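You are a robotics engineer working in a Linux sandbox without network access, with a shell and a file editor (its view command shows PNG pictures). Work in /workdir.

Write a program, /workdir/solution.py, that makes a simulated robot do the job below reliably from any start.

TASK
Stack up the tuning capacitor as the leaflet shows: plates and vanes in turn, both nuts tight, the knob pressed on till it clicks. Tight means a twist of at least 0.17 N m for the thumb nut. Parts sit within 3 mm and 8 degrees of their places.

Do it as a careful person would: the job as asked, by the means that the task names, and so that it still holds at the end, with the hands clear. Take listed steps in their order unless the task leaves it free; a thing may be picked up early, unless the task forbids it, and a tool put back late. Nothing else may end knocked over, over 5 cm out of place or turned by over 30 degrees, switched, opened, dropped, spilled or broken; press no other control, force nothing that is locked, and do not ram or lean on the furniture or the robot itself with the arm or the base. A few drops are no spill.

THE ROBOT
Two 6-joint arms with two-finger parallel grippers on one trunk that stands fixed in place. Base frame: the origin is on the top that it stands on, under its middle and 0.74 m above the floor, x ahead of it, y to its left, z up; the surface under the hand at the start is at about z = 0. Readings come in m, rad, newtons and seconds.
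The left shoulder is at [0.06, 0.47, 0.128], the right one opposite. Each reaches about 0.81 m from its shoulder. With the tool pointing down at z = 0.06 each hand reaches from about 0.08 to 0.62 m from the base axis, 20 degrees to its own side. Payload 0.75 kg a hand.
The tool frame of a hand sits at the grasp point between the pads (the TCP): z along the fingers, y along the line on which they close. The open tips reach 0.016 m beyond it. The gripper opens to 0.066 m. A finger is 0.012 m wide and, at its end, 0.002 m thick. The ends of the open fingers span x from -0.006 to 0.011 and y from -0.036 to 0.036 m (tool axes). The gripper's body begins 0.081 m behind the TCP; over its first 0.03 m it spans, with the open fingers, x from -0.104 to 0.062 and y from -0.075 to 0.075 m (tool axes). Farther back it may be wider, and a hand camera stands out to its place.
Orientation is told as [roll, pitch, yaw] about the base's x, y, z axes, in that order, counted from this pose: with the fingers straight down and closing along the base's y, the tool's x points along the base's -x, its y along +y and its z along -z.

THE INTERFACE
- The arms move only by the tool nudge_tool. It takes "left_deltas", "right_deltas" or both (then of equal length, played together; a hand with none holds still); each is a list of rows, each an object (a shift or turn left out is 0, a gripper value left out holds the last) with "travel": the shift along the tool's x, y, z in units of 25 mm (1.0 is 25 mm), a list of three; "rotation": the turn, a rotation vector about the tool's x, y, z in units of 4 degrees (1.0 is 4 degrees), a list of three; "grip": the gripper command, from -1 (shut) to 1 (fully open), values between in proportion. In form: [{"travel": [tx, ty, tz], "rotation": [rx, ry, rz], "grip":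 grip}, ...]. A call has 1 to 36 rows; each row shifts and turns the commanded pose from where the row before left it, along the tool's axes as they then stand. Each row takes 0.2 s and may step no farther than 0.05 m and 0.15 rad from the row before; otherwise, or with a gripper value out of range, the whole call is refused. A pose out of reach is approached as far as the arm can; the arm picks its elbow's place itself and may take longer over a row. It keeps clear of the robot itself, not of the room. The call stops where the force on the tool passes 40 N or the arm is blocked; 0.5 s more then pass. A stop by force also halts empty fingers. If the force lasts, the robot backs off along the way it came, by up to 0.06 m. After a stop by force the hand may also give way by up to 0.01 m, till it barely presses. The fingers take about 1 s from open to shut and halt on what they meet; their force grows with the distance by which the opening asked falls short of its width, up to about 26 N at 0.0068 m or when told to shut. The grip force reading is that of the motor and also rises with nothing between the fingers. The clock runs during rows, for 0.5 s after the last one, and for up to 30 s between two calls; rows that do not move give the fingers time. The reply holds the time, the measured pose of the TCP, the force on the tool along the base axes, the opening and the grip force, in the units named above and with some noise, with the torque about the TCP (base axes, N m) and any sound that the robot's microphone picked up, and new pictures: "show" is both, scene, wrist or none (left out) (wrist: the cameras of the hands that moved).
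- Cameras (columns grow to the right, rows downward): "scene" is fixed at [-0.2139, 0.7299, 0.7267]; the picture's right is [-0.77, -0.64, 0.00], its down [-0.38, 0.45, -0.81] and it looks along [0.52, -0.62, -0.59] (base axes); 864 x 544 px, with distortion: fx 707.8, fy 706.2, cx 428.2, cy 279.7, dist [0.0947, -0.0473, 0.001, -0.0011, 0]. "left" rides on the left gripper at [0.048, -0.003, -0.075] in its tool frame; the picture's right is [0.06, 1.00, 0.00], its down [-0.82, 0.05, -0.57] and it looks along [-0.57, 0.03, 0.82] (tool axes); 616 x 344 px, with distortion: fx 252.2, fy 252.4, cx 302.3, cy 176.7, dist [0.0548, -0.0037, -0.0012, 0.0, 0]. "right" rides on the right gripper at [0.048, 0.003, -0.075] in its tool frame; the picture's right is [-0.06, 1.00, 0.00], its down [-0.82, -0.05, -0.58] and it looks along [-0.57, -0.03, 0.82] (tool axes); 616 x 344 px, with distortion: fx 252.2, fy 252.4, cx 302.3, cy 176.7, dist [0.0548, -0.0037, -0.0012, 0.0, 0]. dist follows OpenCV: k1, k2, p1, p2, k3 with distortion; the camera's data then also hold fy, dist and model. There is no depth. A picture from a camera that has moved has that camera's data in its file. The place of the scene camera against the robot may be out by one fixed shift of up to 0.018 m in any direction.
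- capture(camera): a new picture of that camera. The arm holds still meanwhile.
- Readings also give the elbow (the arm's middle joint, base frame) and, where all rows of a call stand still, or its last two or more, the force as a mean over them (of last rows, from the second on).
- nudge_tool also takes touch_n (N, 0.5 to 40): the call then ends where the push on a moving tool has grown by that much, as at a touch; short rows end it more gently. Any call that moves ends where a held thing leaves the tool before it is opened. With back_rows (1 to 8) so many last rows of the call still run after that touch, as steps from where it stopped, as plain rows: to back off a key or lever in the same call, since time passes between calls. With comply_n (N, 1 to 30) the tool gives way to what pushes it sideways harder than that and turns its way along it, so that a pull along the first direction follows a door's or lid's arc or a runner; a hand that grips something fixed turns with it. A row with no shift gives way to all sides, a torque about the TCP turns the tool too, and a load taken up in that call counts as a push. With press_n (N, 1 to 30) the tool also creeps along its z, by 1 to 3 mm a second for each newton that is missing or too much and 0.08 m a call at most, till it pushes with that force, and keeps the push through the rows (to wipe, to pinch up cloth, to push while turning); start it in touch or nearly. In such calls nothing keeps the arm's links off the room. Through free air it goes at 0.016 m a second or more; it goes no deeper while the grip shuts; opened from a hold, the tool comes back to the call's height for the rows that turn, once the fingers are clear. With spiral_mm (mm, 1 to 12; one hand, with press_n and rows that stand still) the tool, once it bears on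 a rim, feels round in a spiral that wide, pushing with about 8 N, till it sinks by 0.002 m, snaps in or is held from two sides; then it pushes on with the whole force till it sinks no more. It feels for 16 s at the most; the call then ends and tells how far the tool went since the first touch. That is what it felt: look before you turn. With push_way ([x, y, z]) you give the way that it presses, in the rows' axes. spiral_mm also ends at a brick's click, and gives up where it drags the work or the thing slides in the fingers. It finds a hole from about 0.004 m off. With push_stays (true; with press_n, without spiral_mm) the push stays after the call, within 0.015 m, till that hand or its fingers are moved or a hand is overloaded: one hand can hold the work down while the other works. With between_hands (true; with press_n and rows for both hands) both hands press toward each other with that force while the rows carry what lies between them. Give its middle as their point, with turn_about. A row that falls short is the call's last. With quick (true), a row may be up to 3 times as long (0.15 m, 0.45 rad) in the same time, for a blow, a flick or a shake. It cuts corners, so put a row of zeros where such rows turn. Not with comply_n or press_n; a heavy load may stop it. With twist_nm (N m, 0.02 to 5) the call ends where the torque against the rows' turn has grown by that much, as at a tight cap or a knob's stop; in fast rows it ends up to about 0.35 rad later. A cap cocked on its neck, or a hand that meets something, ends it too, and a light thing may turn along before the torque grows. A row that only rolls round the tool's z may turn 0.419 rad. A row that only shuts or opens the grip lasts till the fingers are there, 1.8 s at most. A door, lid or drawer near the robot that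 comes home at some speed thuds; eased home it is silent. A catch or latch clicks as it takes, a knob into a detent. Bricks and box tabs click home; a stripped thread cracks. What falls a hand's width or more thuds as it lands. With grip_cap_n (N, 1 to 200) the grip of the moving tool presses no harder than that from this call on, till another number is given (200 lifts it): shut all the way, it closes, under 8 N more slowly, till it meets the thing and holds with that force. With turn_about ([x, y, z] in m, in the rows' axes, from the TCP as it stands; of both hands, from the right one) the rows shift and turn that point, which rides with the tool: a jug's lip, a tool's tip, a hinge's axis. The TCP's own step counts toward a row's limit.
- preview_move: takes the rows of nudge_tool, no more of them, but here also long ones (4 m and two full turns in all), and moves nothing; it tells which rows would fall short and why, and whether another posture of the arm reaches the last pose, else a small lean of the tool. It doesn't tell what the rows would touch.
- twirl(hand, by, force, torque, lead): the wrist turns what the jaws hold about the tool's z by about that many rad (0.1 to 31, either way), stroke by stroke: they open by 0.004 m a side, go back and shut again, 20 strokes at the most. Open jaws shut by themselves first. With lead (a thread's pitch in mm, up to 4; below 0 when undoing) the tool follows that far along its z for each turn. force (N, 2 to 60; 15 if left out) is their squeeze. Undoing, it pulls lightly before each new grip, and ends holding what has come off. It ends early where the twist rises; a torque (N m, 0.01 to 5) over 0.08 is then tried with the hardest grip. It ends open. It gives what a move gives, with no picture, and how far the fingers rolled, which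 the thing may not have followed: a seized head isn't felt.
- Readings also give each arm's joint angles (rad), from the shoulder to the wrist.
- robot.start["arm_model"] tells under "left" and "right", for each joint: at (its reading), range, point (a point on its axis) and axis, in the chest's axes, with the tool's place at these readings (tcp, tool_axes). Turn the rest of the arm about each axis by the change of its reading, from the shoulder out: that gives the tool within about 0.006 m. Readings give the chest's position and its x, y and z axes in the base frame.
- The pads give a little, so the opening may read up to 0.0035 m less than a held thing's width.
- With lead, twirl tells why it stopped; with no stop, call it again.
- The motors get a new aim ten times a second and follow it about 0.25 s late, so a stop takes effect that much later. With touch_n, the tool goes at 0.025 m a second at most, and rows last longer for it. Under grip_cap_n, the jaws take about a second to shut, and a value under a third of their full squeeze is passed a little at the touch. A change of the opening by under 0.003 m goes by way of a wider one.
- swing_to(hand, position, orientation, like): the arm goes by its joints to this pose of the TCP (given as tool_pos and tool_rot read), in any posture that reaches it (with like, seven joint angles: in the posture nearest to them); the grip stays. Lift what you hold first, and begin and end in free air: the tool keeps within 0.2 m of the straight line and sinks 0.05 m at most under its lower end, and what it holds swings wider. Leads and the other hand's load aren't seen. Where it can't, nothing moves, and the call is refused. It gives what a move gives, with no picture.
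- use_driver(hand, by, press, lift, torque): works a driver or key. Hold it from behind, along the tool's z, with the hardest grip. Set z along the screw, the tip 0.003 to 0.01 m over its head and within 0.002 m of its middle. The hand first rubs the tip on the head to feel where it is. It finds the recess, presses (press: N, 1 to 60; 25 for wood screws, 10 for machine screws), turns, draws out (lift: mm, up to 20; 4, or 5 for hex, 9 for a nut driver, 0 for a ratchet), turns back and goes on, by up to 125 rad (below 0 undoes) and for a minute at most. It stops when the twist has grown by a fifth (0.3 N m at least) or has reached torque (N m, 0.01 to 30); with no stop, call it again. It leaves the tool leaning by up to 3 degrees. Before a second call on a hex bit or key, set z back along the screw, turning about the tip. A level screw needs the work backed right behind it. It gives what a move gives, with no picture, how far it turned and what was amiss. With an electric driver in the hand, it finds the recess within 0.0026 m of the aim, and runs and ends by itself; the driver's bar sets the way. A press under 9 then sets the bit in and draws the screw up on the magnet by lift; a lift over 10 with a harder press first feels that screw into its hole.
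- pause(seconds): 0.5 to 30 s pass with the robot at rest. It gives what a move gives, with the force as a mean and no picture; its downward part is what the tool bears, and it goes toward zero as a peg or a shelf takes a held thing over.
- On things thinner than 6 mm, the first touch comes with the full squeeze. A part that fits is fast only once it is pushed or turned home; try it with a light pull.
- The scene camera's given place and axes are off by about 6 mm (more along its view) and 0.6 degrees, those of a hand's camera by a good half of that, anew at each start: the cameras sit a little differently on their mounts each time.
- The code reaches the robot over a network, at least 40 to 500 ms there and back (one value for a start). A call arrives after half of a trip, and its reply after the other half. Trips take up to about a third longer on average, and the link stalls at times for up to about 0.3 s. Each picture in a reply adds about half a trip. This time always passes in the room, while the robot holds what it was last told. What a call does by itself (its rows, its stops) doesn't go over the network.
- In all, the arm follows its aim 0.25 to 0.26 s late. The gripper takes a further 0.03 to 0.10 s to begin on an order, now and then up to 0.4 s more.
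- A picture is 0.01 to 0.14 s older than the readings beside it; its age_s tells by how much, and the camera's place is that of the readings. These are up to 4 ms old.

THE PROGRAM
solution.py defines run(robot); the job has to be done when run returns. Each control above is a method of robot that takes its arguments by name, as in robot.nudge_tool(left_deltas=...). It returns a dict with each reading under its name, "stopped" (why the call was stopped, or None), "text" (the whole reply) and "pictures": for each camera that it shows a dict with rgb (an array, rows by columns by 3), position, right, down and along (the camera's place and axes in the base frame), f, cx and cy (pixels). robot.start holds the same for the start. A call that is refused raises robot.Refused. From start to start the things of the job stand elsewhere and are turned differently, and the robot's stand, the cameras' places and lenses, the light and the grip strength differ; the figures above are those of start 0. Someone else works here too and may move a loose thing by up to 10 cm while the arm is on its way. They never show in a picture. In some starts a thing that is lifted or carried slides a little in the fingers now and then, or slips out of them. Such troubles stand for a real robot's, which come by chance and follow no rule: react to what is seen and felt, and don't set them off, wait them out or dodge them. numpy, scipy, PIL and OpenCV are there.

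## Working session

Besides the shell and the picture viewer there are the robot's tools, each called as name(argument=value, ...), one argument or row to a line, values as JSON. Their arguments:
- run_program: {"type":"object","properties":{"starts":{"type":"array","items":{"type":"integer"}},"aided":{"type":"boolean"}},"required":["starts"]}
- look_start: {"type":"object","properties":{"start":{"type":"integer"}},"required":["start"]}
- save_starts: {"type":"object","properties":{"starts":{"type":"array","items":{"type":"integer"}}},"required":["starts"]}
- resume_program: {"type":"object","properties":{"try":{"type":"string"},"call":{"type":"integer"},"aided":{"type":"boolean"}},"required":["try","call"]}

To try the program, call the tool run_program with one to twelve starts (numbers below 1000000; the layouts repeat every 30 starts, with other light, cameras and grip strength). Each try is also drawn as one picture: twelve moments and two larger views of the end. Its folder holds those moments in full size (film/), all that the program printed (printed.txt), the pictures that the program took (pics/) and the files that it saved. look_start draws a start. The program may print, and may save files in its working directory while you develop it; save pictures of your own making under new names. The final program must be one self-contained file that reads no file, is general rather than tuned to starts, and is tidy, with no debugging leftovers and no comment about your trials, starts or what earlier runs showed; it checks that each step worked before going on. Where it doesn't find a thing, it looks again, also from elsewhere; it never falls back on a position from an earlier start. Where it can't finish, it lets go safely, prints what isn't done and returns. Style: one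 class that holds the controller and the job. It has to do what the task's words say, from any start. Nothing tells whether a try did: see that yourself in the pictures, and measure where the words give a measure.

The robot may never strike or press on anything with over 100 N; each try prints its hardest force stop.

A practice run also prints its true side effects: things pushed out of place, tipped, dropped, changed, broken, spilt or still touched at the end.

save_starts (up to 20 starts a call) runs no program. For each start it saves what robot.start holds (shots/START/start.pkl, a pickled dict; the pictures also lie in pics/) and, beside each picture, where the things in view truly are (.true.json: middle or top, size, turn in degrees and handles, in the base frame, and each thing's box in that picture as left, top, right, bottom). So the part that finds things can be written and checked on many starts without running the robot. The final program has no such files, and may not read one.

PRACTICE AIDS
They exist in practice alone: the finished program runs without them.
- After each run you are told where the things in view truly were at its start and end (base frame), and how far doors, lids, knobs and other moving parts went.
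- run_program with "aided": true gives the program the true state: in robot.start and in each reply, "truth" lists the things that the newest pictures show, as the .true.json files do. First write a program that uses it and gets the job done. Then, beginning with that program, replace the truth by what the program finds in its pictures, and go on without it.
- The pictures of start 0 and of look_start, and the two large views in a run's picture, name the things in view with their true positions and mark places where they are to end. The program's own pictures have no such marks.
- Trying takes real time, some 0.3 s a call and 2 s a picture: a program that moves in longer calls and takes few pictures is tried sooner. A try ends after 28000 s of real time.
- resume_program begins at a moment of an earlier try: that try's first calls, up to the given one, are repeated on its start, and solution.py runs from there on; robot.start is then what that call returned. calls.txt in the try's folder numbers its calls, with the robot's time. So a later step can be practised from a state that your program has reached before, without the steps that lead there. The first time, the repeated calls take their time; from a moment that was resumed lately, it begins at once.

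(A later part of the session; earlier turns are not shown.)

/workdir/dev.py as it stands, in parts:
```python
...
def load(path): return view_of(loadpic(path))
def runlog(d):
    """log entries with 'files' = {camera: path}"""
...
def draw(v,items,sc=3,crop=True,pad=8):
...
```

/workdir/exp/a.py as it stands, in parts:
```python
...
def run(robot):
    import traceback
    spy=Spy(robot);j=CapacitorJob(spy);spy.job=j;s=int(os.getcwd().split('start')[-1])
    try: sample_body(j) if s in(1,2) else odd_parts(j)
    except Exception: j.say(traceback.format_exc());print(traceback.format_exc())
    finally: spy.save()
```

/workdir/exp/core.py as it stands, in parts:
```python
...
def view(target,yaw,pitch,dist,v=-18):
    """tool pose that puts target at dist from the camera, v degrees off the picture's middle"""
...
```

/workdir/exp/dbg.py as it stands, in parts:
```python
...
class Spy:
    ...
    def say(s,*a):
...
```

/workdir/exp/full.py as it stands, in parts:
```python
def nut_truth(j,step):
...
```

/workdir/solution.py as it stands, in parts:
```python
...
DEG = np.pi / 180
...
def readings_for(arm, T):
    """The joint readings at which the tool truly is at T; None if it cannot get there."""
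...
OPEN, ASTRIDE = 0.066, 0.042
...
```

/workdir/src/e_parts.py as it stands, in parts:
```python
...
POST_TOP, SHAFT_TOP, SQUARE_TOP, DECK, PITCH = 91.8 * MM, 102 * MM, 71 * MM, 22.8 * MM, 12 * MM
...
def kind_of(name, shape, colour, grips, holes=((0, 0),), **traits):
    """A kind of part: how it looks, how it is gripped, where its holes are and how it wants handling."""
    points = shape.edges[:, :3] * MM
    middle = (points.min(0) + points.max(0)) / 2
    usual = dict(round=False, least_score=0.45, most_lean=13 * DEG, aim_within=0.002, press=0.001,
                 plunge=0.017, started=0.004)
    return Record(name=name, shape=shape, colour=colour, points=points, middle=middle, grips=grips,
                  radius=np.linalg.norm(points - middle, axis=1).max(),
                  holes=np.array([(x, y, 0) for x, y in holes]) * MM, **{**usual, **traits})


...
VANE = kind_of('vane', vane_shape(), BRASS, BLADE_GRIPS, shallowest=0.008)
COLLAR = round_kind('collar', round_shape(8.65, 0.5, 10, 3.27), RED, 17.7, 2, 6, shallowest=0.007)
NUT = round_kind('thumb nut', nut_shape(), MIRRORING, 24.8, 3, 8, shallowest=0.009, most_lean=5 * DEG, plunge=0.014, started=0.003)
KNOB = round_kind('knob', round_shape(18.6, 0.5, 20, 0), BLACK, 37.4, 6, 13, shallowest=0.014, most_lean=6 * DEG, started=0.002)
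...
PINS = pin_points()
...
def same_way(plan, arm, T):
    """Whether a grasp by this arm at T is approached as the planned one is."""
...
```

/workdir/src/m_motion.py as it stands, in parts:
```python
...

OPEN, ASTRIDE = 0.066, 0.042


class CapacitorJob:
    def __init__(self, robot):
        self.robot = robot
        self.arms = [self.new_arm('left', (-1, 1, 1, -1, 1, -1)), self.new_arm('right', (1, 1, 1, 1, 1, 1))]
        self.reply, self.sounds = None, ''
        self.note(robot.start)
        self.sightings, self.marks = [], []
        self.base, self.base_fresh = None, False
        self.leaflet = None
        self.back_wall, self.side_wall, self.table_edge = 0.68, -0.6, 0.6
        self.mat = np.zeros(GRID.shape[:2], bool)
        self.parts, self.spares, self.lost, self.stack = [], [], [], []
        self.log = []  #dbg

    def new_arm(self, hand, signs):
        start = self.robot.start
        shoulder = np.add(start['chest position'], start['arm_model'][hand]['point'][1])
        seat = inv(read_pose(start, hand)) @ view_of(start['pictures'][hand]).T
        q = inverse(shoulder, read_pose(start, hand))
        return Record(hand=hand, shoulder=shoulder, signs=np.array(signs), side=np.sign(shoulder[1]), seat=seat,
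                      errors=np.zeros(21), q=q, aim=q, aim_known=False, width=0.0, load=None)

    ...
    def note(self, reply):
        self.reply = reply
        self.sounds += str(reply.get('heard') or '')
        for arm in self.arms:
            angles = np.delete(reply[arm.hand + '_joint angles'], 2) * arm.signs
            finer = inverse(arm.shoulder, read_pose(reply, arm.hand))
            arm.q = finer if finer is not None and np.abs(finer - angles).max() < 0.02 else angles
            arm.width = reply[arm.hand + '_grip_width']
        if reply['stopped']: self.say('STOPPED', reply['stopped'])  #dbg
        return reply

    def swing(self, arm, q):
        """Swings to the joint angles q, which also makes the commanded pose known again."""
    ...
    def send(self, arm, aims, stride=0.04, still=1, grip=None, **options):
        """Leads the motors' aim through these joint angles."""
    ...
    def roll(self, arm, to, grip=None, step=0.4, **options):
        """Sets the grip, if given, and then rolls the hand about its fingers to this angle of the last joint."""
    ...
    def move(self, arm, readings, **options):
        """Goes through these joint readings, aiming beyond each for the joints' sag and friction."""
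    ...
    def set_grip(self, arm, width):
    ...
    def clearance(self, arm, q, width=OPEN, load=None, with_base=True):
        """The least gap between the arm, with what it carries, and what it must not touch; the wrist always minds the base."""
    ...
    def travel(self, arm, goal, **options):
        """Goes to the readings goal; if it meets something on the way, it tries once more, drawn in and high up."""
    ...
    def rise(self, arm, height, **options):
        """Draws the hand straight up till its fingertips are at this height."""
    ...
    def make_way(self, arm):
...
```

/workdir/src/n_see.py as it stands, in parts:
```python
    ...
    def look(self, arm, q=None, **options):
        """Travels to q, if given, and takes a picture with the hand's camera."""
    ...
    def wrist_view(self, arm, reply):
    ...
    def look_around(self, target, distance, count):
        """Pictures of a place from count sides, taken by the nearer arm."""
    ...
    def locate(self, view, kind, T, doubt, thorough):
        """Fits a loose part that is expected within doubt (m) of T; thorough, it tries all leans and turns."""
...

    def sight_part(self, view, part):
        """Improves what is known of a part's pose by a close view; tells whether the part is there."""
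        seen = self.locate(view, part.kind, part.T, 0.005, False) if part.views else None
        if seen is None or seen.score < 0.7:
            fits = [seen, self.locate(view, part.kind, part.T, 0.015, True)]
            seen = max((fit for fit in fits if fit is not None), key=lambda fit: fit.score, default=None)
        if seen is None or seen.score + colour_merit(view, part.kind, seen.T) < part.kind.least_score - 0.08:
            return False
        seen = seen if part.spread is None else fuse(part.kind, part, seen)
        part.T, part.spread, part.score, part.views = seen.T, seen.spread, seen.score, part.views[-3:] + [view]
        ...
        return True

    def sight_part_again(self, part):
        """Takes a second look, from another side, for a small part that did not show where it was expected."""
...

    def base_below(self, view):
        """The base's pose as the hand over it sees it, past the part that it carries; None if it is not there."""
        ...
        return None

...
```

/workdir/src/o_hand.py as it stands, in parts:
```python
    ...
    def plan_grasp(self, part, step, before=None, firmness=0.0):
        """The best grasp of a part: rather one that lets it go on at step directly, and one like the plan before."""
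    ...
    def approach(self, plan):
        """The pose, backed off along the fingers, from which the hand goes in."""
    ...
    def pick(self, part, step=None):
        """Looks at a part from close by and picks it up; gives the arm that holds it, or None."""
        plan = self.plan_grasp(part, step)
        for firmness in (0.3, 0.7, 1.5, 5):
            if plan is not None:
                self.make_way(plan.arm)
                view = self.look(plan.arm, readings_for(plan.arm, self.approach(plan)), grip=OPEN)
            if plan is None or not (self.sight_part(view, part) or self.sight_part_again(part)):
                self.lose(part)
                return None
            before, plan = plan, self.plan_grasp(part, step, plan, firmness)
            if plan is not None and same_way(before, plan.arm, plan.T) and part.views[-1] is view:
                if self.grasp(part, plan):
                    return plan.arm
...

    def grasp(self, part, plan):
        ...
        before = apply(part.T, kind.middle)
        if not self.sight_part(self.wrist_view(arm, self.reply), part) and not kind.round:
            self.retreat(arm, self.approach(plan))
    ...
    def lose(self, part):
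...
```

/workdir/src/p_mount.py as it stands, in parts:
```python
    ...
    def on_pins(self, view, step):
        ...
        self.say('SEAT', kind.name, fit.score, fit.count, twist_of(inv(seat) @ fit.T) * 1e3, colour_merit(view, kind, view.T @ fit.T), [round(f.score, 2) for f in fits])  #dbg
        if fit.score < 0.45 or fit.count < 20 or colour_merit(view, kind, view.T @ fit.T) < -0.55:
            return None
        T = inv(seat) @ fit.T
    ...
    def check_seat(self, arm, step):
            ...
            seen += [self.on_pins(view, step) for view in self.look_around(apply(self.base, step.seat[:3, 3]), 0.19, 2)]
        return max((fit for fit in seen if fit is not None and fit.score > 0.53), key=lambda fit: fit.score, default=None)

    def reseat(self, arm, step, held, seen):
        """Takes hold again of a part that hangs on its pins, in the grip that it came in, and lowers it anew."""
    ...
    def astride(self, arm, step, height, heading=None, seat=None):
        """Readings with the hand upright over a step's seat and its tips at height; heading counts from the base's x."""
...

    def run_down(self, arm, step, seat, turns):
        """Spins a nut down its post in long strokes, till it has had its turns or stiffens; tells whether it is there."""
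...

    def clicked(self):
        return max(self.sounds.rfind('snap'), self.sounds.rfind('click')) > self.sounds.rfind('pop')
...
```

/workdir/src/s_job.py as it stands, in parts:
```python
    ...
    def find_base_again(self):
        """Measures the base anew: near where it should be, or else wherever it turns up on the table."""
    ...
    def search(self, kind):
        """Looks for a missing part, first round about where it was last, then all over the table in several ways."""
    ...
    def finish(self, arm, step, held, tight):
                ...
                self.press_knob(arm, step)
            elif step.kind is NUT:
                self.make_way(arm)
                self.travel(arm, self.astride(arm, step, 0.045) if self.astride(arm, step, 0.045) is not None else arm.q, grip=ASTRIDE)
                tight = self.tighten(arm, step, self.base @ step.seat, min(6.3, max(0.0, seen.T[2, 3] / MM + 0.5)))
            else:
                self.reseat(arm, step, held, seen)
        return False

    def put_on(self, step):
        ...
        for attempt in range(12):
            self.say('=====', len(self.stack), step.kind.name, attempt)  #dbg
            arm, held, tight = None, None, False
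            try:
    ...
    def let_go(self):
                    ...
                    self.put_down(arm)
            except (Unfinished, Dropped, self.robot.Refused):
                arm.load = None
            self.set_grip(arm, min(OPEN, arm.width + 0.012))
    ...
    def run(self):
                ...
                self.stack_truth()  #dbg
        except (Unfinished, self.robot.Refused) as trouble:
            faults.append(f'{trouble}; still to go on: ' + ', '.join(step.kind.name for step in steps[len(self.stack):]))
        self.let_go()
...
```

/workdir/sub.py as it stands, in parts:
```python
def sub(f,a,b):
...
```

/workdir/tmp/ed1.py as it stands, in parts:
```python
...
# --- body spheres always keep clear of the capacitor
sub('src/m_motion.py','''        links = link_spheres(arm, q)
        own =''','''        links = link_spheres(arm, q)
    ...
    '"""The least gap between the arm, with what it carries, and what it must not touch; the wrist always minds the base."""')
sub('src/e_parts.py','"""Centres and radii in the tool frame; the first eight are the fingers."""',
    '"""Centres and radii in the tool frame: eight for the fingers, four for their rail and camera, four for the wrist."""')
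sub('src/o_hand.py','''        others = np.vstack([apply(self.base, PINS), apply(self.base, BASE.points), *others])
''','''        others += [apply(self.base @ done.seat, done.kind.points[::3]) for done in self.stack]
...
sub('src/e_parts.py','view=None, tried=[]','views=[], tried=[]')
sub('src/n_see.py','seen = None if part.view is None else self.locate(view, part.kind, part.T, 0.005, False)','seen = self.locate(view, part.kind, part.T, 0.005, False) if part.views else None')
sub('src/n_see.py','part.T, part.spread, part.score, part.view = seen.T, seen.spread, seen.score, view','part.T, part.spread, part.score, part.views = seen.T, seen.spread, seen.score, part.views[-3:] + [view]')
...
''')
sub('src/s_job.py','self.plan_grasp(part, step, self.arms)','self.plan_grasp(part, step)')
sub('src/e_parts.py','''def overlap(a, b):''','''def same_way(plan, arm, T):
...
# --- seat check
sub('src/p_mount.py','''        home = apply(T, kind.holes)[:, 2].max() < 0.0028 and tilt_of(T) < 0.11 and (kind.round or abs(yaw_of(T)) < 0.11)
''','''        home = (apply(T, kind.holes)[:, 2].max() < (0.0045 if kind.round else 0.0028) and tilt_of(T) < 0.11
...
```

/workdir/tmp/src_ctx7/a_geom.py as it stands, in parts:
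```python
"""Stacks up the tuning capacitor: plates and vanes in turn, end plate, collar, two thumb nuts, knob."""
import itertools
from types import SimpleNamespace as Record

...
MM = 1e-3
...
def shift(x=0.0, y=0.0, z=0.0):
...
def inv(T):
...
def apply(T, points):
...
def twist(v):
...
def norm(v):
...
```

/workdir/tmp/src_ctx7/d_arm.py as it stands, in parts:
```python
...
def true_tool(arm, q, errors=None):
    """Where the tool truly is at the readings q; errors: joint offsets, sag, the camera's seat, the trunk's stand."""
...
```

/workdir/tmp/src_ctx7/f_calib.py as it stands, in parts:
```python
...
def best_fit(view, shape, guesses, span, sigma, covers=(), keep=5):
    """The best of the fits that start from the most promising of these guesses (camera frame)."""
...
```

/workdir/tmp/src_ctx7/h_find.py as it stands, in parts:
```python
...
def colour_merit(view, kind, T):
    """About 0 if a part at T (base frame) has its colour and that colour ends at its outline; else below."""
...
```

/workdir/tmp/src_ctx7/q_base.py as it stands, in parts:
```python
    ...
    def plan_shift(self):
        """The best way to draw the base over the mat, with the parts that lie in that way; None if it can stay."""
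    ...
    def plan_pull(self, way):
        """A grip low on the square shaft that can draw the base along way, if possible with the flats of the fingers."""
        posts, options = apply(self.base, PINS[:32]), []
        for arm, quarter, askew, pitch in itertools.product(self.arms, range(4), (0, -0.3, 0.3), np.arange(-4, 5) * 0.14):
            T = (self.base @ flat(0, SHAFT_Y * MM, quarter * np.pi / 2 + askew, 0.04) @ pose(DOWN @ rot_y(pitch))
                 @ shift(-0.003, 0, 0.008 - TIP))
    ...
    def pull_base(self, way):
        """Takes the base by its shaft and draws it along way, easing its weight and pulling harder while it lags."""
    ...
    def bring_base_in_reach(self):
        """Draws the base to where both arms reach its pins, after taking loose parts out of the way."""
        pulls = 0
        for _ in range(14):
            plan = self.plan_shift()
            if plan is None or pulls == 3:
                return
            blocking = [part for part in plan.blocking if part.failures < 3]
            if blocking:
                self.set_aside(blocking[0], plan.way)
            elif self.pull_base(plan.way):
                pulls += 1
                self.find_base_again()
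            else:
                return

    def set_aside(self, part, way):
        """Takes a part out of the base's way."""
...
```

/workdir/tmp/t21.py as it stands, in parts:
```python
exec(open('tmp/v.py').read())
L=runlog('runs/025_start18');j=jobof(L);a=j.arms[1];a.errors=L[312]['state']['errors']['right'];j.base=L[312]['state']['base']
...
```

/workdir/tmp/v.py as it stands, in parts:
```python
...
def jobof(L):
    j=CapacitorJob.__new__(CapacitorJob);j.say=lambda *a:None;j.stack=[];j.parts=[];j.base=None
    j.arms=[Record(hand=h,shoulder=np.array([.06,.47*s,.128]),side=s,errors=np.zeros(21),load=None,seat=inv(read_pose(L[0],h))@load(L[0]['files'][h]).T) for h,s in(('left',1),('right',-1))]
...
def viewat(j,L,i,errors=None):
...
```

```bash
cd /workdir; cat > tmp/ed2.py <<'E'
from sub import sub
s=open('src/p_mount.py').read()
a=s.index('    def run_down(');b=s.index('    def clicked(')
new='''    def twist(self, arm, to, torque, step, **options):
        """Shuts the fingers on a nut and rolls them to this angle; tells whether the twist grew by torque on the way."""
        self.roll(arm, to, 0, step, twist_nm=torque, **options, **self.dbg_show)
        return 'torque' in (self.reply['stopped'] or '')

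    def regrip(self, arm, q):
        """Lets go of a nut, centres the open hand on it and only then rolls to the readings q."""
        self.set_grip(arm, ASTRIDE)
        self.swing(arm, arm.q)
        self.move(arm, [np.r_[q[:5], arm.q[5]] - (0, 0.008, 0, 0, 0, 0), q - (0, 0.008, 0, 0, 0, 0), q], stride=0.03)

    def stands_fast(self, arm, q):
        """Whether a nut withstands a slow twist of nearly as much as the fingers can pass on by friction."""
        self.regrip(arm, q)
        fast = self.twist(arm, arm.aim[5] + 0.7, SLIP_LEVER * arm.strength, 0.08)
        self.say('fast', fast, arm.q[5] - q[5], arm.strength, self.reply[arm.hand + '_wrist_torque'], self.nut_truth(self.step))  #dbg
        return fast and arm.width > 0.02

    def run_down(self, arm, q, turns):
        """Spins a nut down its post in long strokes, for these turns and on till it stands fast; tells whether it does."""
        low, high = (max(a for a in np.arange(0, 2.76, 0.25)
                         if all(self.clearance(arm, np.r_[q[:5], side * b], ASTRIDE, None, False) > 0.005 for b in np.arange(0.25, a + 0.1, 0.25)))
                     for side in (-1, 1))
        done = 0.0
        for stroke in range(int(4 + 7 * (turns + 3) / max(low + high, 1))):
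            off = norm((true_tool(arm, arm.q) - true_tool(arm, q))[:3, 3])
            if off > 0.0025 or not arm.aim_known:
                self.set_grip(arm, ASTRIDE)
                if not arm.aim_known:
                    self.swing(arm, arm.q)
                self.move(arm, [np.r_[q[:5], arm.q[5]]], stride=0.004)
            self.roll(arm, -low, ASTRIDE)
            stiff = self.twist(arm, high, 0.25 if done + (low + high) / (2 * np.pi) < turns else SLIP_LEVER * arm.strength, 0.4)
            done += (arm.q[5] + low) / (2 * np.pi)
            self.say('stroke', done, off * 1e3, arm.width, self.reply[arm.hand + '_wrist_torque'], self.reply[arm.hand + '_grasp_force'], self.nut_truth(self.step))  #dbg
            if arm.width < 0.02:
                return False
            if done > turns + 1.4 * (not stiff):
                if self.stands_fast(arm, np.r_[q[:5], np.clip(arm.q[5], -low, max(-low, high - 0.7))]):
                    return True
                if done > turns + 3:
                    break
        return False

    def twist_tight(self, arm, q):
        """Twists a seated nut on in short strokes, with the fingertips pressing the stack together."""
        for stroke in range(3):
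            self.regrip(arm, q)
            self.set_grip(arm, 0.03)
            self.send(arm, [], still=8, press_n=6)
            stiff = self.twist(arm, arm.aim[5] + 1.0, 0.27, 0.12, press_n=6)
            self.say('twist', not stiff, arm.q[5] - q[5], arm.width, self.reply[arm.hand + '_wrist_torque'], self.nut_truth(self.step))  #dbg
            if stiff and stroke > 0:
                break

    def tighten(self, arm, step, seat, turns=5.6):
        """Screws down the nut that the hand is at, and lets go of it; tells whether it is tight."""
        arm.load, tight = None, False
        self.step = step  #dbg
        over, across = self.astride(arm, step, 0.005, seat=seat), self.astride(arm, step, 0.004, 0.7, seat)
        if over is not None and across is not None:
            self.run_down(arm, over, turns)
            if arm.width > 0.02:
                self.twist_tight(arm, across)
                tight = self.stands_fast(arm, across)
        self.set_grip(arm, ASTRIDE)
        self.rise(arm, SHAFT_TOP + 0.028, still=0)
        return tight

'''
open('src/p_mount.py','w').write(s[:a]+new+s[b:])
sub('src/m_motion.py','OPEN, ASTRIDE = 0.066, 0.042\n','OPEN, ASTRIDE = 0.066, 0.042\nSLIP_LEVER = 0.0048  # the twist that surely gets through to a nut, per newton of grip\n')
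sub('src/m_motion.py','width=0.0, load=None)','width=0.0, strength=15.0, load=None)')
sub('src/m_motion.py','''            arm.width = reply[arm.hand + '_grip_width']
''','''            arm.width = reply[arm.hand + '_grip_width']
            arm.strength = max(arm.strength, reply[arm.hand + '_grasp_force'])
''')
sub('src/s_job.py','''            elif step.kind is NUT:
                self.make_way(arm)
                self.travel(arm, self.astride(arm, step, 0.045) if self.astride(arm, step, 0.045) is not None else arm.q, grip=ASTRIDE)
                tight = self.tighten(arm, step, self.base @ step.seat, min(6.3, max(0.0, seen.T[2, 3] / MM + 0.5)))
''','''            elif step.kind is NUT:
                tight = self.retighten(arm, step, np.clip(seen.T[2, 3] / MM - 2, 0, 5.6))
''')
sub('src/p_mount.py','''    def clicked(self):''','''    def retighten(self, arm, step, turns):
        """Goes back to a nut that is on its post and screws it further down; tells whether it is tight."""
        above, over = (self.astride(arm, step, height) for height in (0.045, 0.005))
        if above is None or over is None:
            return False
        self.make_way(arm)
        base = self.base_below(self.look(arm, above, grip=ASTRIDE))
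        return self.tighten(arm, step, (self.base if base is None else base) @ step.seat, turns)

    def clicked(self):''')
sub('src/p_mount.py','''        if fit.score < 0.45 or fit.count < 20 or colour_merit(view, kind, view.T @ fit.T) < -0.55:
            return None''','''        if fit.score < (0.45 if kind.round else 0.53) or fit.count < 20 or colour_merit(view, kind, view.T @ fit.T) < 0.4 - 1.6 * fit.score:
            return None''')
sub('src/p_mount.py','if fit is not None and fit.score > 0.53), key','if fit is not None), key')
E
python3 tmp/ed2.py; grep -h "SEAT" runs/02[35]*/trace.txt | python3 -c "
import sys,re
import collections
D=collections.defaultdict(list)
for l in sys.stdin:
    m=re.search(r'SEAT (\D+) ([\d.]+) (\d+) \[.*?\] (\S+)',l);D[m[1]].append((float(m[2]),float(m[4])))
for k,v in D.items(): print(k,len(v),sorted(v)[:7],'merit',sorted(v,key=lambda a:a[1])[:4])
"; grep -o "right_grasp_force: [0-9.]*" -r runs/025_start22/calls.txt | sort | uniq -c | sort -k3 -n | tail -3; python3 - <<'E'
import pickle,glob
for f in sorted(glob.glob('/workdir/runs/02[35]*/log.pkl')):
    L=pickle.load(open(f,'rb'))
    import numpy as np
    print(f[14:27],[(h,np.round(np.percentile([e[h+'_grasp_force'] for e in L if e.get(h+'_grasp_force',0)>8] or [0],[10,50,90,100]),1).tolist()) for h in('left','right')])
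E
```

```text
plate 46 [(0.71, -0.35), (0.71, -0.34), (0.72, -0.21), (0.72, -0.19), (0.74, -0.36), (0.74, -0.31), (0.75, -0.33)] merit [(0.74, -0.36), (0.71, -0.35), (0.71, -0.34), (0.75, -0.33)]
vane 46 [(0.73, 0.0552), (0.74, 0.0434), (0.74, 0.0495), (0.74, 0.0552), (0.75, 0.0179), (0.75, 0.0348), (0.75, 0.0556)] merit [(0.85, -0.0998), (0.76, -0.0274), (0.75, 0.0179), (0.75, 0.0348)]
end plate 10 [(0.75, -0.0894), (0.75, -0.0076), (0.79, 0.0182), (0.8, -0.11), (0.8, 0.0145), (0.81, -0.14), (0.81, -0.0018)] merit [(0.81, -0.14), (0.8, -0.11), (0.75, -0.0894), (0.85, -0.0718)]
collar 18 [(0.55, 0.06), (0.6, -0.0384), (0.71, 0.0379), (0.77, -0.1), (0.77, -0.0602), (0.77, -0.0035), (0.77, 0.06)] merit [(0.84, -0.11), (0.77, -0.1), (0.82, -0.0948), (0.77, -0.0602)]
thumb nut 25 [(0.0985, -0.39), (0.12, -0.42), (0.12, -0.24), (0.58, -0.32), (0.62, -0.31), (0.64, -0.21), (0.67, -0.42)] merit [(0.81, -0.56), (0.79, -0.44), (0.79, -0.44), (0.72, -0.44)]
knob 11 [(0.52, 0.0022), (0.57, -0.0636), (0.61, -0.13), (0.64, -0.0985), (0.65, -0.0933), (0.65, -0.0184), (0.67, -0.0996)] merit [(0.61, -0.13), (0.67, -0.0996), (0.64, -0.0985), (0.65, -0.0933)]
023_start0/lo [('left', [25.4, 25.8, 26.2, 26.6]), ('right', [25.5, 25.9, 26.2, 26.7])]
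023_start18/l [('left', [32.5, 32.8, 33.2, 33.3]), ('right', [32.5, 32.9, 33.2, 33.4])]
023_start22/l [('left', [32.6, 33.0, 33.4, 33.8]), ('right', [32.4, 33.0, 33.3, 33.7])]
023_start27/l [('left', [32.3, 32.8, 33.3, 33.5]), ('right', [32.6, 32.9, 33.3, 33.8])]
025_start11/l [('left', [29.2, 29.8, 30.2, 30.7]), ('right', [29.6, 29.9, 30.3, 30.6])]
025_start15/l [('left', [30.4, 30.9, 31.3, 31.6]), ('right', [30.4, 30.9, 31.4, 31.8])]
025_start18/l [('left', [32.6, 32.9, 33.4, 33.6]), ('right', [32.6, 33.0, 33.3, 33.6])]
025_start19/l [('left', [29.5, 29.9, 30.3, 30.6]), ('right', [29.4, 29.9, 30.3, 30.6])]
025_start22/l [('left', [32.4, 32.8, 33.2, 33.4]), ('right', [32.5, 32.9, 33.3, 33.6])]
025_start28/l [('left', [19.5, 19.8, 20.3, 20.4]), ('right', [19.5, 19.9, 20.2, 20.4])]
025_start3/lo [('left', [32.4, 32.9, 33.3, 33.6]), ('right', [32.6, 33.0, 33.3, 33.7])]
025_start7/lo [('left', [32.4, 32.8, 33.3, 33.5]), ('right', [32.4, 32.9, 33.4, 33.9])]
```

```bash
cd /workdir; head -30 src/a_geom.py; cat > tmp/ed3.py <<'E'
from sub import sub
sub('src/p_mount.py','''        self.regrip(arm, q)
        fast =''','''        self.regrip(arm, q)
        self.set_grip(arm, 0)
        fast =''')
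sub('src/m_motion.py','self.base, self.base_fresh = None, False','self.base, self.base_fresh, self.base_placed = None, False, None')
sub('src/q_base.py','''        pulls = 0
        for _ in range(14):
            plan = self.plan_shift()
            if plan is None or pulls == 3:
                return
            blocking = [part for part in plan.blocking if part.failures < 3]
            if blocking:
                self.set_aside(blocking[0], plan.way)
            elif self.pull_base(plan.way):
                pulls += 1
                self.find_base_again()
            else:
                return
''','''        pulls = 0
        for _ in range(14):
            plan = self.plan_shift()
            if plan is None or pulls == 3:
                break
            blocking = [part for part in plan.blocking if part.failures < 3]
            if blocking:
                self.set_aside(blocking[0], plan.way)
            elif self.pull_base(plan.way):
                pulls += 1
                self.find_base_again()
            else:
                break
        self.base_placed = self.base[:3, 3]
''')
sub('src/q_base.py','''        posts, options = apply(self.base, PINS[:32]), []
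''','''        posts, options = apply(self.base, PINS[:32]), []
        height = max([0.04] + [step.seat[2, 3] + PITCH + 0.012 for step in self.stack])
''')
sub('src/q_base.py','quarter * np.pi / 2 + askew, 0.04)','quarter * np.pi / 2 + askew, height)')
sub('src/s_job.py','''            self.say('=====', len(self.stack), step.kind.name, attempt)  #dbg
''','''            if len(self.stack) <= 6 and norm(self.base[:3, 3] - self.base_placed) > 0.02:
                self.bring_base_in_reach()
            self.say('=====', len(self.stack), step.kind.name, attempt)  #dbg
''')
sub('src/s_job.py','''                self.reseat(arm, step, held, seen)
''','''                with contextlib.suppress(Dropped):
                    self.reseat(arm, step, held, seen)
''')
sub('src/s_job.py','''        except (Unfinished, self.robot.Refused) as trouble:
''','''        except Exception as trouble:
            import traceback; self.say(traceback.format_exc())  #dbg
''')
sub('src/s_job.py','''            except (Unfinished, Dropped, self.robot.Refused):
''','''            except Exception:
''')
sub('src/a_geom.py','import itertools\n','import contextlib\nimport itertools\n')
sub('tmp/v.py','j.parts=[];','j.parts=[];j.spares=[];j.lost=[];j.log=[];')
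E
python3 tmp/ed3.py; cat > tmp/t23.py <<'E'
exec(open('tmp/v.py').read())
L=runlog('runs/025_start11');j=jobof(L);j.say=lambda *a:print(*a)
ims=[]
for i in range(370,385):
    if not L[i]['files']: continue
    v=viewat(j,L,i);t=[t for t in L[i]['truth'] if t['name']=='thumb nut' and t['centre'][2]<.03]
    if not t: continue
    t=t[0];print(i,t['centre'],t['tilt'],norm(t['centre']-v.T[:3,3]).round(3));t0=time.time()
    f=j.locate(v,NUT,shift(t['centre'][0]+.002,t['centre'][1]-.003,0),.015,True);print('   ',round(time.time()-t0,1),f and colour_merit(v,NUT,f.T))
    if f: ims.append(cv2.resize(draw(v,[(NUT.shape,inv(v.T)@f.T)],6),(240,240)))
cv2.imwrite('tmp/m1.png',np.hstack(ims))
E
python3 tmp/t23.py
```

```text
"""Stacks up the tuning capacitor: plates and vanes in turn, end plate, collar, two thumb nuts, knob."""
import itertools
from types import SimpleNamespace as Record

import cv2
import numpy as np
from scipy.optimize import least_squares
from scipy.spatial.transform import Rotation

MM = 1e-3
DEG = np.pi / 180
UP = np.array([0.0, 0.0, 1.0])
DOWN = np.diag([-1.0, 1.0, -1.0])
Unfinished, Dropped = RuntimeError, InterruptedError


# ---------------------------------------------------------------- poses (4 x 4 matrices)

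def pose(rot=None, pos=(0, 0, 0)):
    out = np.eye(4)
    out[:3, 3] = pos
    if rot is not None:
        out[:3, :3] = rot
    return out


def shift(x=0.0, y=0.0, z=0.0):
    return pose(None, (x, y, z))

Traceback (most recent call last):
  File "/workdir/tmp/t23.py", line 8, in <module>
    t=t[0];print(i,t['centre'],t['tilt'],norm(t['centre']-v.T[:3,3]).round(3));t0=time.time()
                                         ^^^^^^^^^^^^^^^^^^^^^^^^^^^^^^^^^
AttributeError: 'float' object has no attribute 'round'
```

```bash
cd /workdir; sed -i "s/norm(t\['centre'\]-v.T\[:3,3\]).round(3)/round(norm(t['centre']-v.T[:3,3]),3)/" tmp/t23.py; python3 tmp/t23.py
```

```text
371 [0.219, -0.353, 0.012] 90 0.167
locate thumb nut (0.5006340946759175, 59, array([ 0.2241, -0.3518, -0.0037]), np.float64(90.0160102557608))
    0.9 -0.21191642532604954
372 [0.219, -0.353, 0.012] 90 0.286
locate thumb nut (0.43584818290242344, 76, array([ 0.2234, -0.3458,  0.0062]), np.float64(79.8472720319903))
    0.5 None
373 [0.219, -0.353, 0.012] 90 0.297
locate thumb nut (0.8138624545174462, 80, array([ 0.2171, -0.3537,  0.0136]), np.float64(91.68168774350012))
    0.7 -0.22397511820531266
375 [0.219, -0.353, 0.012] 90 0.295
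locate thumb nut (0.4738343258325078, 79, array([ 0.2157, -0.3578,  0.012 ]), np.float64(49.068142486935876))
    0.7 -0.13622504060326707
377 [0.219, -0.353, 0.012] 90 0.808
locate thumb nut None
    0.2 None
378 [0.219, -0.353, 0.012] 90 0.831
locate thumb nut None
    0.2 None
379 [0.219, -0.353, 0.012] 90 0.613
locate thumb nut None
    0.3 None
380 [0.219, -0.353, 0.012] 90 0.867
locate thumb nut None
    0.2 None
381 [0.219, -0.353, 0.012] 90 0.887
locate thumb nut None
    0.2 None
383 [0.219, -0.353, 0.012] 90 0.426
locate thumb nut (0.5284085993159018, 80, array([ 0.2172, -0.3543,  0.0096]), np.float64(0.4449861578153612))
    0.5 -0.06768958911945584
384 [0.219, -0.353, 0.012] 90 0.38
locate thumb nut (0.5078521917960165, 77, array([ 0.2236, -0.3593,  0.0008]), np.float64(95.30266387508317))
    0.5 -0.19840019410469376
```

View /workdir/tmp/m1.png

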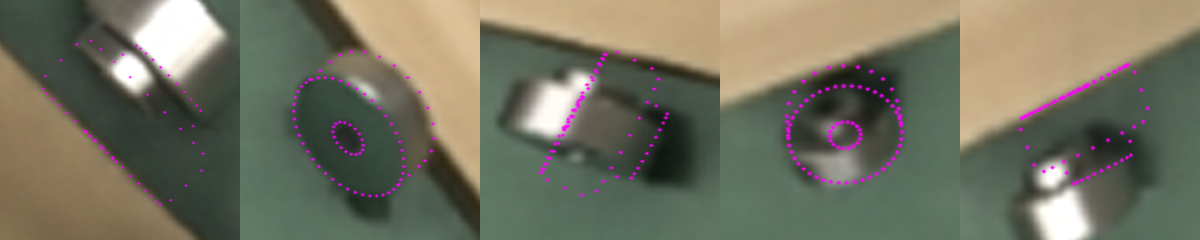

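```bash
cd /workdir; cat src/c_view.py | sed -n 45,153p; grep -n "def nut_shape" -A14 src/b_shape.py; cat > tmp/t24.py <<'E'
exec(open('tmp/v.py').read())
L=runlog('runs/025_start11');j=jobof(L);j.say=lambda *a:None
v=viewat(j,L,373);f=j.locate(v,NUT,shift(.219,-.353,0),.015,True);T=f.T;T=shift(*(np.array([.219,-.353,.0125])-apply(T,NUT.middle)))@T;print(T)
ims=[]
for i in (371,372,373,375,383,384):
    v=viewat(j,L,i)
    f=best_fit(v,NUT.shape,[inv(v.T)@T],6,[.01]*3+[.1]*3);print(i,f.score,f.count,apply(v.T@f.T,NUT.middle))
    ims.append(cv2.resize(draw(v,[(NUT.shape,f.T)],8),(260,260)))
cv2.imwrite('tmp/m1.png',np.hstack(ims))
E
python3 tmp/t24.py
```

```text
def seen_edges(view, shape, T, covers=()):
    """The edge points of shape at T (camera frame) that nothing hides, with their pixels and normals."""
    points, tangents, seen = outline(shape, inv(T)[:3, 3])
    placed = apply(T, points)
    for other, where in covers:
        back = inv(where)
        seen &= ~hides(other, apply(back, placed), back[:3, 3], 0.6)
    pixels, tangents = project(view, placed), tangents @ T[:3, :3].T
    end_on = np.abs((tangents * placed).sum(1)) > 0.95 * np.linalg.norm(placed, axis=1)
    seen &= shows(view, pixels) & (placed[:, 2] > 0.02) & ~end_on
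    along = project(view, placed + tangents * 1e-4) - pixels
    along /= np.linalg.norm(along, axis=1)[:, None] + 1e-9
    return points[seen], pixels[seen], np.c_[along[seen, 1], -along[seen, 0]]


def find_edges(view, pixels, normals, reach, spread):
    """Distance along each normal to the likeliest edge, and that edge's contrast (0: none)."""
    s = np.arange(-reach - 1, reach + 1.01, 0.5)
    middle = pixels[:, None] + normals[:, None] * s[None, :, None]
    profiles = []
    for side in (-1, 0, 1):
        grid = (middle + side * (normals[:, ::-1] * (1, -1))[:, None]).astype(np.float32)
        profiles.append(cv2.remap(view.image, grid[..., 0], grid[..., 1], cv2.INTER_CUBIC,
                                  borderMode=cv2.BORDER_REPLICATE))
    mean = sum(profiles) / 3
    across = contrast(mean[:, 2:] - mean[:, :-2])
    sideways = contrast(profiles[2] - profiles[0])[:, 2:-2] / 2
    a, b, c = across[:, :-2], across[:, 1:-1], across[:, 2:]
    s = s[2:-2]
    merit = ((b >= a) & (b > c) & (b > 3) & (sideways < 0.6 * b)) * np.sqrt(b) * np.exp(-0.5 * (s / spread) ** 2)
    i = merit.argmax(1)
    k = np.arange(len(pixels))
    a, b, c = a[k, i], b[k, i], c[k, i]
    offset = s[i] + np.clip(0.25 * (a - c) / np.minimum(a - 2 * b + c, -1e-6), -0.3, 0.3)
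    return offset, b * (merit[k, i] > 0)


NUDGES = np.array([twist(d) for d in np.eye(6) * 1e-5])


def fit_shape(view, shape, T, sigma, reaches=(4, 3, 2, 2, 1.5), covers=(), prior=None):
    """Fits the pose T (camera frame); sigma tells how far it may stray from prior, in the body's axes.

    Gives the pose, the share of its edges that were found, their number, and what they tell of the pose.
    For a round body all directions count alike, so that one straight edge does not pass for it.
    """
    prior = T if prior is None else prior
    stiffness = np.diag(1 / np.asarray(sigma, float) ** 2)
    information = np.zeros((6, 6))
    for reach in reaches:
        points, pixels, normals = seen_edges(view, shape, T, covers)
        if len(points) < 8:
            break
        offset, strength = find_edges(view, pixels, normals, np.ceil(reach), 0.6 * reach)
        steps = project(view, np.array([apply(T @ nudge, points) for nudge in NUDGES]))
        J = ((steps - pixels) * normals).sum(2).T / 1e-5
        stray = twist_of(inv(prior) @ T)
        x = np.zeros(6)
        for scale in (0.6 * reach, 0.35 * reach, 0.25 * reach):
            w = np.minimum(strength / 15, 1) / (1 + ((offset - J @ x) / scale) ** 2) ** 2 / (0.4 + scale) ** 2
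            information = J.T @ (w[:, None] * J)
            x = np.linalg.solve(information + stiffness, J.T @ (w * offset) - stiffness @ stray)
        T = T @ twist(x)
    points, pixels, normals = seen_edges(view, shape, T, covers)
    if len(points) < 8:
        return Record(T=T, score=0.0, count=0, information=np.zeros((6, 6)))
    offset, strength = find_edges(view, pixels, normals, 2, 1)
    alike = (np.abs(normals @ normals.T) > 0.92).sum(1) if shape.round else np.ones(len(points))
    score = np.average(np.minimum(strength / 8, 1) * np.exp(-0.5 * (offset / 0.7) ** 2), weights=1 / np.maximum(alike, 4))
    return Record(T=T, score=float(score), count=len(points), information=information)


def edge_responses(view):
    """For eight directions: how well each pixel lies on an edge with that normal."""
    if view.responses is None:
        smooth = cv2.GaussianBlur(view.image, (0, 0), 0.8)
        gx, gy = (cv2.Sobel(smooth, cv2.CV_32F, *d, scale=1 / 8) for d in ((1, 0), (0, 1)))
        strengths = [contrast(gx * np.float32(np.cos(a)) + gy * np.float32(np.sin(a)))
                     for a in np.arange(8) * np.pi / 8]
        peak = np.max(strengths, 0)
        crest = peak / (cv2.dilate(peak, np.ones((3, 3))) + 1e-3)
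        weight = peak ** 2 / (peak ** 2 + 25) * crest ** 2
        maps = [cv2.GaussianBlur(weight * (s / (peak + 1e-3)) ** 8, (0, 0), 1.2) for s in strengths]
        maps = np.array([np.minimum(2 * m, 1) for m in maps])
        view.responses = np.where(view.clear > 0, maps - 0.5 * maps.mean(0), 0.15).astype(np.float32)
    return view.responses


def search(view, shape, guesses, span, keep=4, covers=()):
    """Slides each guessed pose up to span pixels over the picture; gives the best ones, moved there."""
    span = int(np.ceil(span))
    padded = np.pad(edge_responses(view), ((0, 0), (span, span), (span, span)), constant_values=0.15)
    windows = np.lib.stride_tricks.sliding_window_view(padded, (2 * span + 1, 2 * span + 1), (1, 2))
    found = []
    for T in guesses:
        points, pixels, normals = seen_edges(view, shape, T, covers)
        if len(points) < 12:
            continue
        thin = slice(None, None, 1 + len(points) // 200)
        p = np.rint(pixels[thin]).astype(int)
        bins = np.rint(np.arctan2(normals[thin, 1], normals[thin, 0]) / np.pi * 8).astype(int) % 8
        scores = windows[bins, p[:, 1], p[:, 0]].mean(0)
        row, column = np.unravel_index(scores.argmax(), scores.shape)
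        middle = apply(T, points).mean(0)
        moved = ray(view, project(view, middle) + (column - span, row - span))
        found.append((scores[row, column], pose(align(unit(middle), unit(moved))) @ T))
    found.sort(key=lambda item: -item[0])
    return [T for _, T in found[:keep]]
159:def nut_shape():
160-    """A knurled disc on a boss; its flank mirrors the mat, so its lower rim counts for less."""
161-    shape = new_shape(True)
162-    add_rod(shape, (0, 0), 12.1, 4, 13, 0, 3)
163-    add_rod(shape, (0, 0), 6.8, 0, 4, 0, 1)
164-    for radius, count, z, facing in ((12.1, 44, 13, 1), (12.1, 24, 4, -1), (6.8, 28, 0, -1), (3.33, 18, 13, 0), (3.33, 14, 0, 0)):
165-        add_rim(shape, [arc((0, 0), radius, count)], z, facing)
166-    return shape
167-
168-
169-def finger_shape(width):
170-    """The sharp edges of both fingers, in the tool frame."""
171-    shape = new_shape()
172-    outer, inner = (7.95, 0.08, 17.5), (-2.24, -0.09, 17.05)
173-    for side in (-1, 1):
[[-0.0291 -0.0047 -0.9996  0.2255]
 [ 0.0023  1.     -0.0047 -0.353 ]
 [ 0.9996 -0.0024 -0.029   0.0127]
 [ 0.      0.      0.      1.    ]]
371 0.30843596327464 44 [ 0.2241 -0.3551 -0.0039]
372 0.31322864603401585 83 [ 0.2171 -0.3569  0.0146]
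373 0.8165260582741418 80 [ 0.2169 -0.3537  0.0139]
375 0.505083799169683 79 [ 0.2155 -0.3578  0.0096]
383 0.6751162665971063 92 [ 0.2171 -0.353   0.0125]
384 0.4600216211006362 71 [ 0.2244 -0.3572  0.0088]
```

View /workdir/tmp/m1.png

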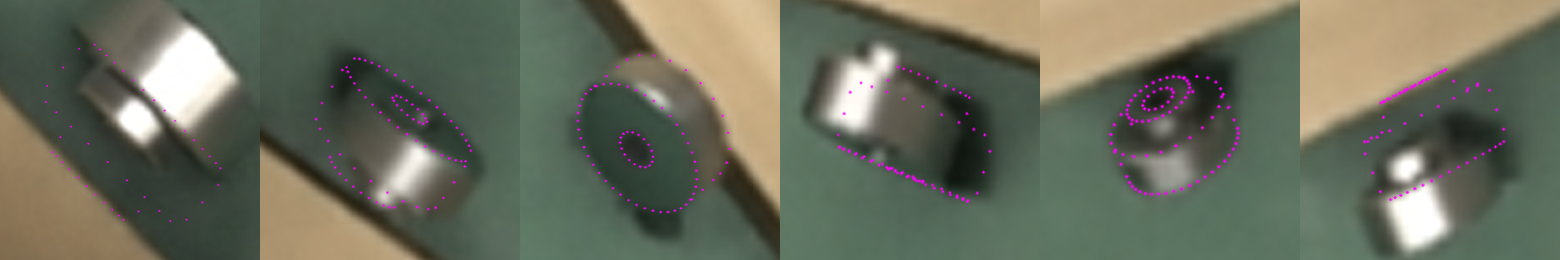

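```bash
cd /workdir; sed -n '/^def placed_fit/,/^$/p;/^def fuse/,/^$/p;/^def plainer/,/^$/p;/^def next_viewpoint/,/^$/p;/^def best_fit/,/^$/p;/^def colour_merit/,/^$/p' src/*.py; for k in "thumb nut" collar knob; do echo $k; for f in runs/02[35]*/trace.txt; do awk -v k="$k" '/=====/{on=1} on && index($0,"locate " k){ if ($0 ~ /None/) printf "None "; else {split($0,a,"("); split(a[2],b," "); printf "%s ", b[1]}} /LOST/{exit} END{print ""}' $f; done | cut -c1-150; done
```

```text
def next_viewpoint(options, taken):
    """Of these viewpoints, a steep one in a posture unlike the readings that were taken before."""
    def novelty(q):
        return min((norm((q - before) * (3, 2, 2, 2, 2, 0.8)) for before in taken), default=-0.2 * abs(q[5]))

def best_fit(view, shape, guesses, span, sigma, covers=(), keep=5):
    """The best of the fits that start from the most promising of these guesses (camera frame)."""
    fits = [fit_shape(view, shape, T, sigma, (5, 4, 3, 2, 2, 1.5), covers)
            for T in search(view, shape, guesses, span, keep, covers)]
    return max(fits, key=lambda fit: fit.score * min(fit.count, 40), default=None)

def plainer(plain, free):
    """A round thing's lean is hard to see: the fit with the lean as expected wins unless it is clearly worse."""
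    return plain if free is None or plain is not None and plain.score > free.score - 0.09 else free

def placed_fit(view, kind, fit):
    """A fit in the base frame, with its uncertainty in the base's axes; small things are unsure in depth."""
    T = view.T @ fit.T
    both = np.kron(np.eye(2), T[:3, :3])
    depth = np.r_[T[:3, 3] - view.T[:3, 3], 0, 0, 0] * 0.00015 / kind.radius
    spread = both @ covariance(fit, [0.0004] * 3 + [0.004] * 3) @ both.T + np.outer(depth, depth)
    return Record(T=T, spread=spread, score=fit.score)

def fuse(kind, a, b):
    """The pose that agrees best with two fits of the same part; the later one, b, if they disagree."""
    rot = align(a.T[:3, 2], b.T[:3, 2]) if kind.round else b.T[:3, :3] @ a.T[:3, :3].T
    step = np.r_[b.T[:3, 3] - a.T[:3, 3], turn_of(rot)]
    weighed = np.linalg.solve(a.spread + b.spread, step)
    if step @ weighed > 60:
        return b
    step = a.spread @ weighed
    return Record(T=pose(turn(step[3:]) @ a.T[:3, :3], a.T[:3, 3] + step[:3]), score=max(a.score, b.score),
                  spread=a.spread @ np.linalg.solve(a.spread + b.spread, b.spread))

def colour_merit(view, kind, T):
    """About 0 if a part at T (base frame) has its colour and that colour ends at its outline; else below."""
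    body = silhouette(view, apply(T, kind.points))
    distance = cv2.distanceTransform(1 - body, cv2.DIST_L2, 3)
    inside, around = (body > 0) & (view.clear > 0), (distance > 1.5) & (distance < 2.5 + np.sqrt(body.sum()) / 4) & (view.clear > 0)
    if not inside.any() or not around.any():
        return -1.0
    shares = [colour_match(view, view.image[where], kind).mean() for where in (inside, around)]
    return 0.6 * min(shares[0] - 0.6, 0.1) - (1.2 if kind is COLLAR else 0.5) * shares[1]

thumb nut


0.78 0.63 0.68 
0.92 0.91 0.90 0.76 0.85 0.77 0.84 0.78 
0.79 0.68 0.68 0.48 


0.74 0.73 0.80 0.63 0.63 0.83 0.85 
0.82 0.75 0.77 0.71 



collar


0.90 0.82 
0.86 0.88 0.87 0.88 0.86 
0.86 0.87 


0.92 0.90 0.86 
0.85 0.84 



knob



0.77 0.83 0.68 0.64 



0.69 0.61 0.62 0.66 0.78 
0.62 0.72 0.46 0.51 0.74 0.62 0.62 
```

```bash
cd /workdir; cat > tmp/ed4.py <<'E'
from sub import sub
s=open('src/n_see.py').read()
a=s.index('    def sight_part_again(');b=s.index('    def base_below(')
s=s[:a]+'''    def examine(self, part):
        """Looks from several sides at a small part that shows poorly from above; tells whether it is there."""
        def score(view):
            fit = self.locate(view, part.kind, part.T, 0.015, True)
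            return 0 if fit is None else fit.score

        views = self.look_around(apply(part.T, part.kind.middle), 0.17, 3) if part.kind.round else []
        part.spread = None
        return bool(views) and self.sight_part(max(views, key=score), part, part.kind.least_score)

'''+s[b:]
open('src/n_see.py','w').write(s)
sub('src/n_see.py','def sight_part(self, view, part):','def sight_part(self, view, part, least):')
sub('src/n_see.py','if seen is None or seen.score + colour_merit','if seen is None or seen.score < least or seen.score + colour_merit')
sub('src/o_hand.py','''        plan = self.plan_grasp(part, step)
        for firmness in (0.3, 0.7, 1.5, 5):
            if plan is not None:
                self.make_way(plan.arm)
                view = self.look(plan.arm, readings_for(plan.arm, self.approach(plan)), grip=OPEN)
            if plan is None or not (self.sight_part(view, part) or self.sight_part_again(part)):
                self.lose(part)
                return None
            before, plan = plan, self.plan_grasp(part, step, plan, firmness)
            if plan is not None and same_way(before, plan.arm, plan.T) and part.views[-1] is view:
''','''        plan, examined = self.plan_grasp(part, step), False
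        for firmness in (0.3, 0.7, 1.5, 5):
            if plan is not None:
                self.make_way(plan.arm)
                view = self.look(plan.arm, readings_for(plan.arm, self.approach(plan)), grip=OPEN)
                there = self.sight_part(view, part, part.kind.sure_score) or examined
                if not there:
                    there = examined = self.examine(part)
            if plan is None or not there:
                self.lose(part)
                return None
            before, plan = plan, self.plan_grasp(part, step, plan, firmness)
            if plan is not None and same_way(before, plan.arm, plan.T) and norm(plan.arm.q - view.q) < 0.01:
''')
sub('src/o_hand.py','self.sight_part(self.wrist_view(arm, self.reply), part) and not','self.sight_part(self.wrist_view(arm, self.reply), part, kind.sure_score) and not')
sub('src/e_parts.py','least_score=0.45, most_lean','least_score=0.45, sure_score=0.45, most_lean')
sub('src/e_parts.py','RED, 17.7, 2, 6, shallowest=0.007)','RED, 17.7, 2, 6, shallowest=0.007, sure_score=0.6)')
sub('src/e_parts.py','''MIRRORING, 24.8, 3, 8, shallowest=0.009, most_lean=5 * DEG, plunge=0.014, started=0.003)''','''MIRRORING, 24.8, 3, 8, shallowest=0.009, sure_score=0.6, most_lean=5 * DEG,
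                 plunge=0.014, started=0.003)''')
E
python3 tmp/ed4.py; grep -n "sight_part" src/*.py | cut -c1-150; grep -n "^def next_viewpoint" -A8 src/*.py | tail -3;  ./b.sh full; python3 -m pyflakes solution.py 2>/dev/null | head
```

```text
src/n_see.py:139:    def sight_part(self, view, part, least):
src/n_see.py:161:        return bool(views) and self.sight_part(max(views, key=score), part, part.kind.least_score)
src/o_hand.py:103:                there = self.sight_part(view, part, part.kind.sure_score) or examined
src/o_hand.py:128:        if not self.sight_part(self.wrist_view(arm, self.reply), part, kind.sure_score) and not kind.round:
src/f_calib.py-52-
src/f_calib.py-53-
src/f_calib.py-54-def mask_fingers(view, seat, width):
```

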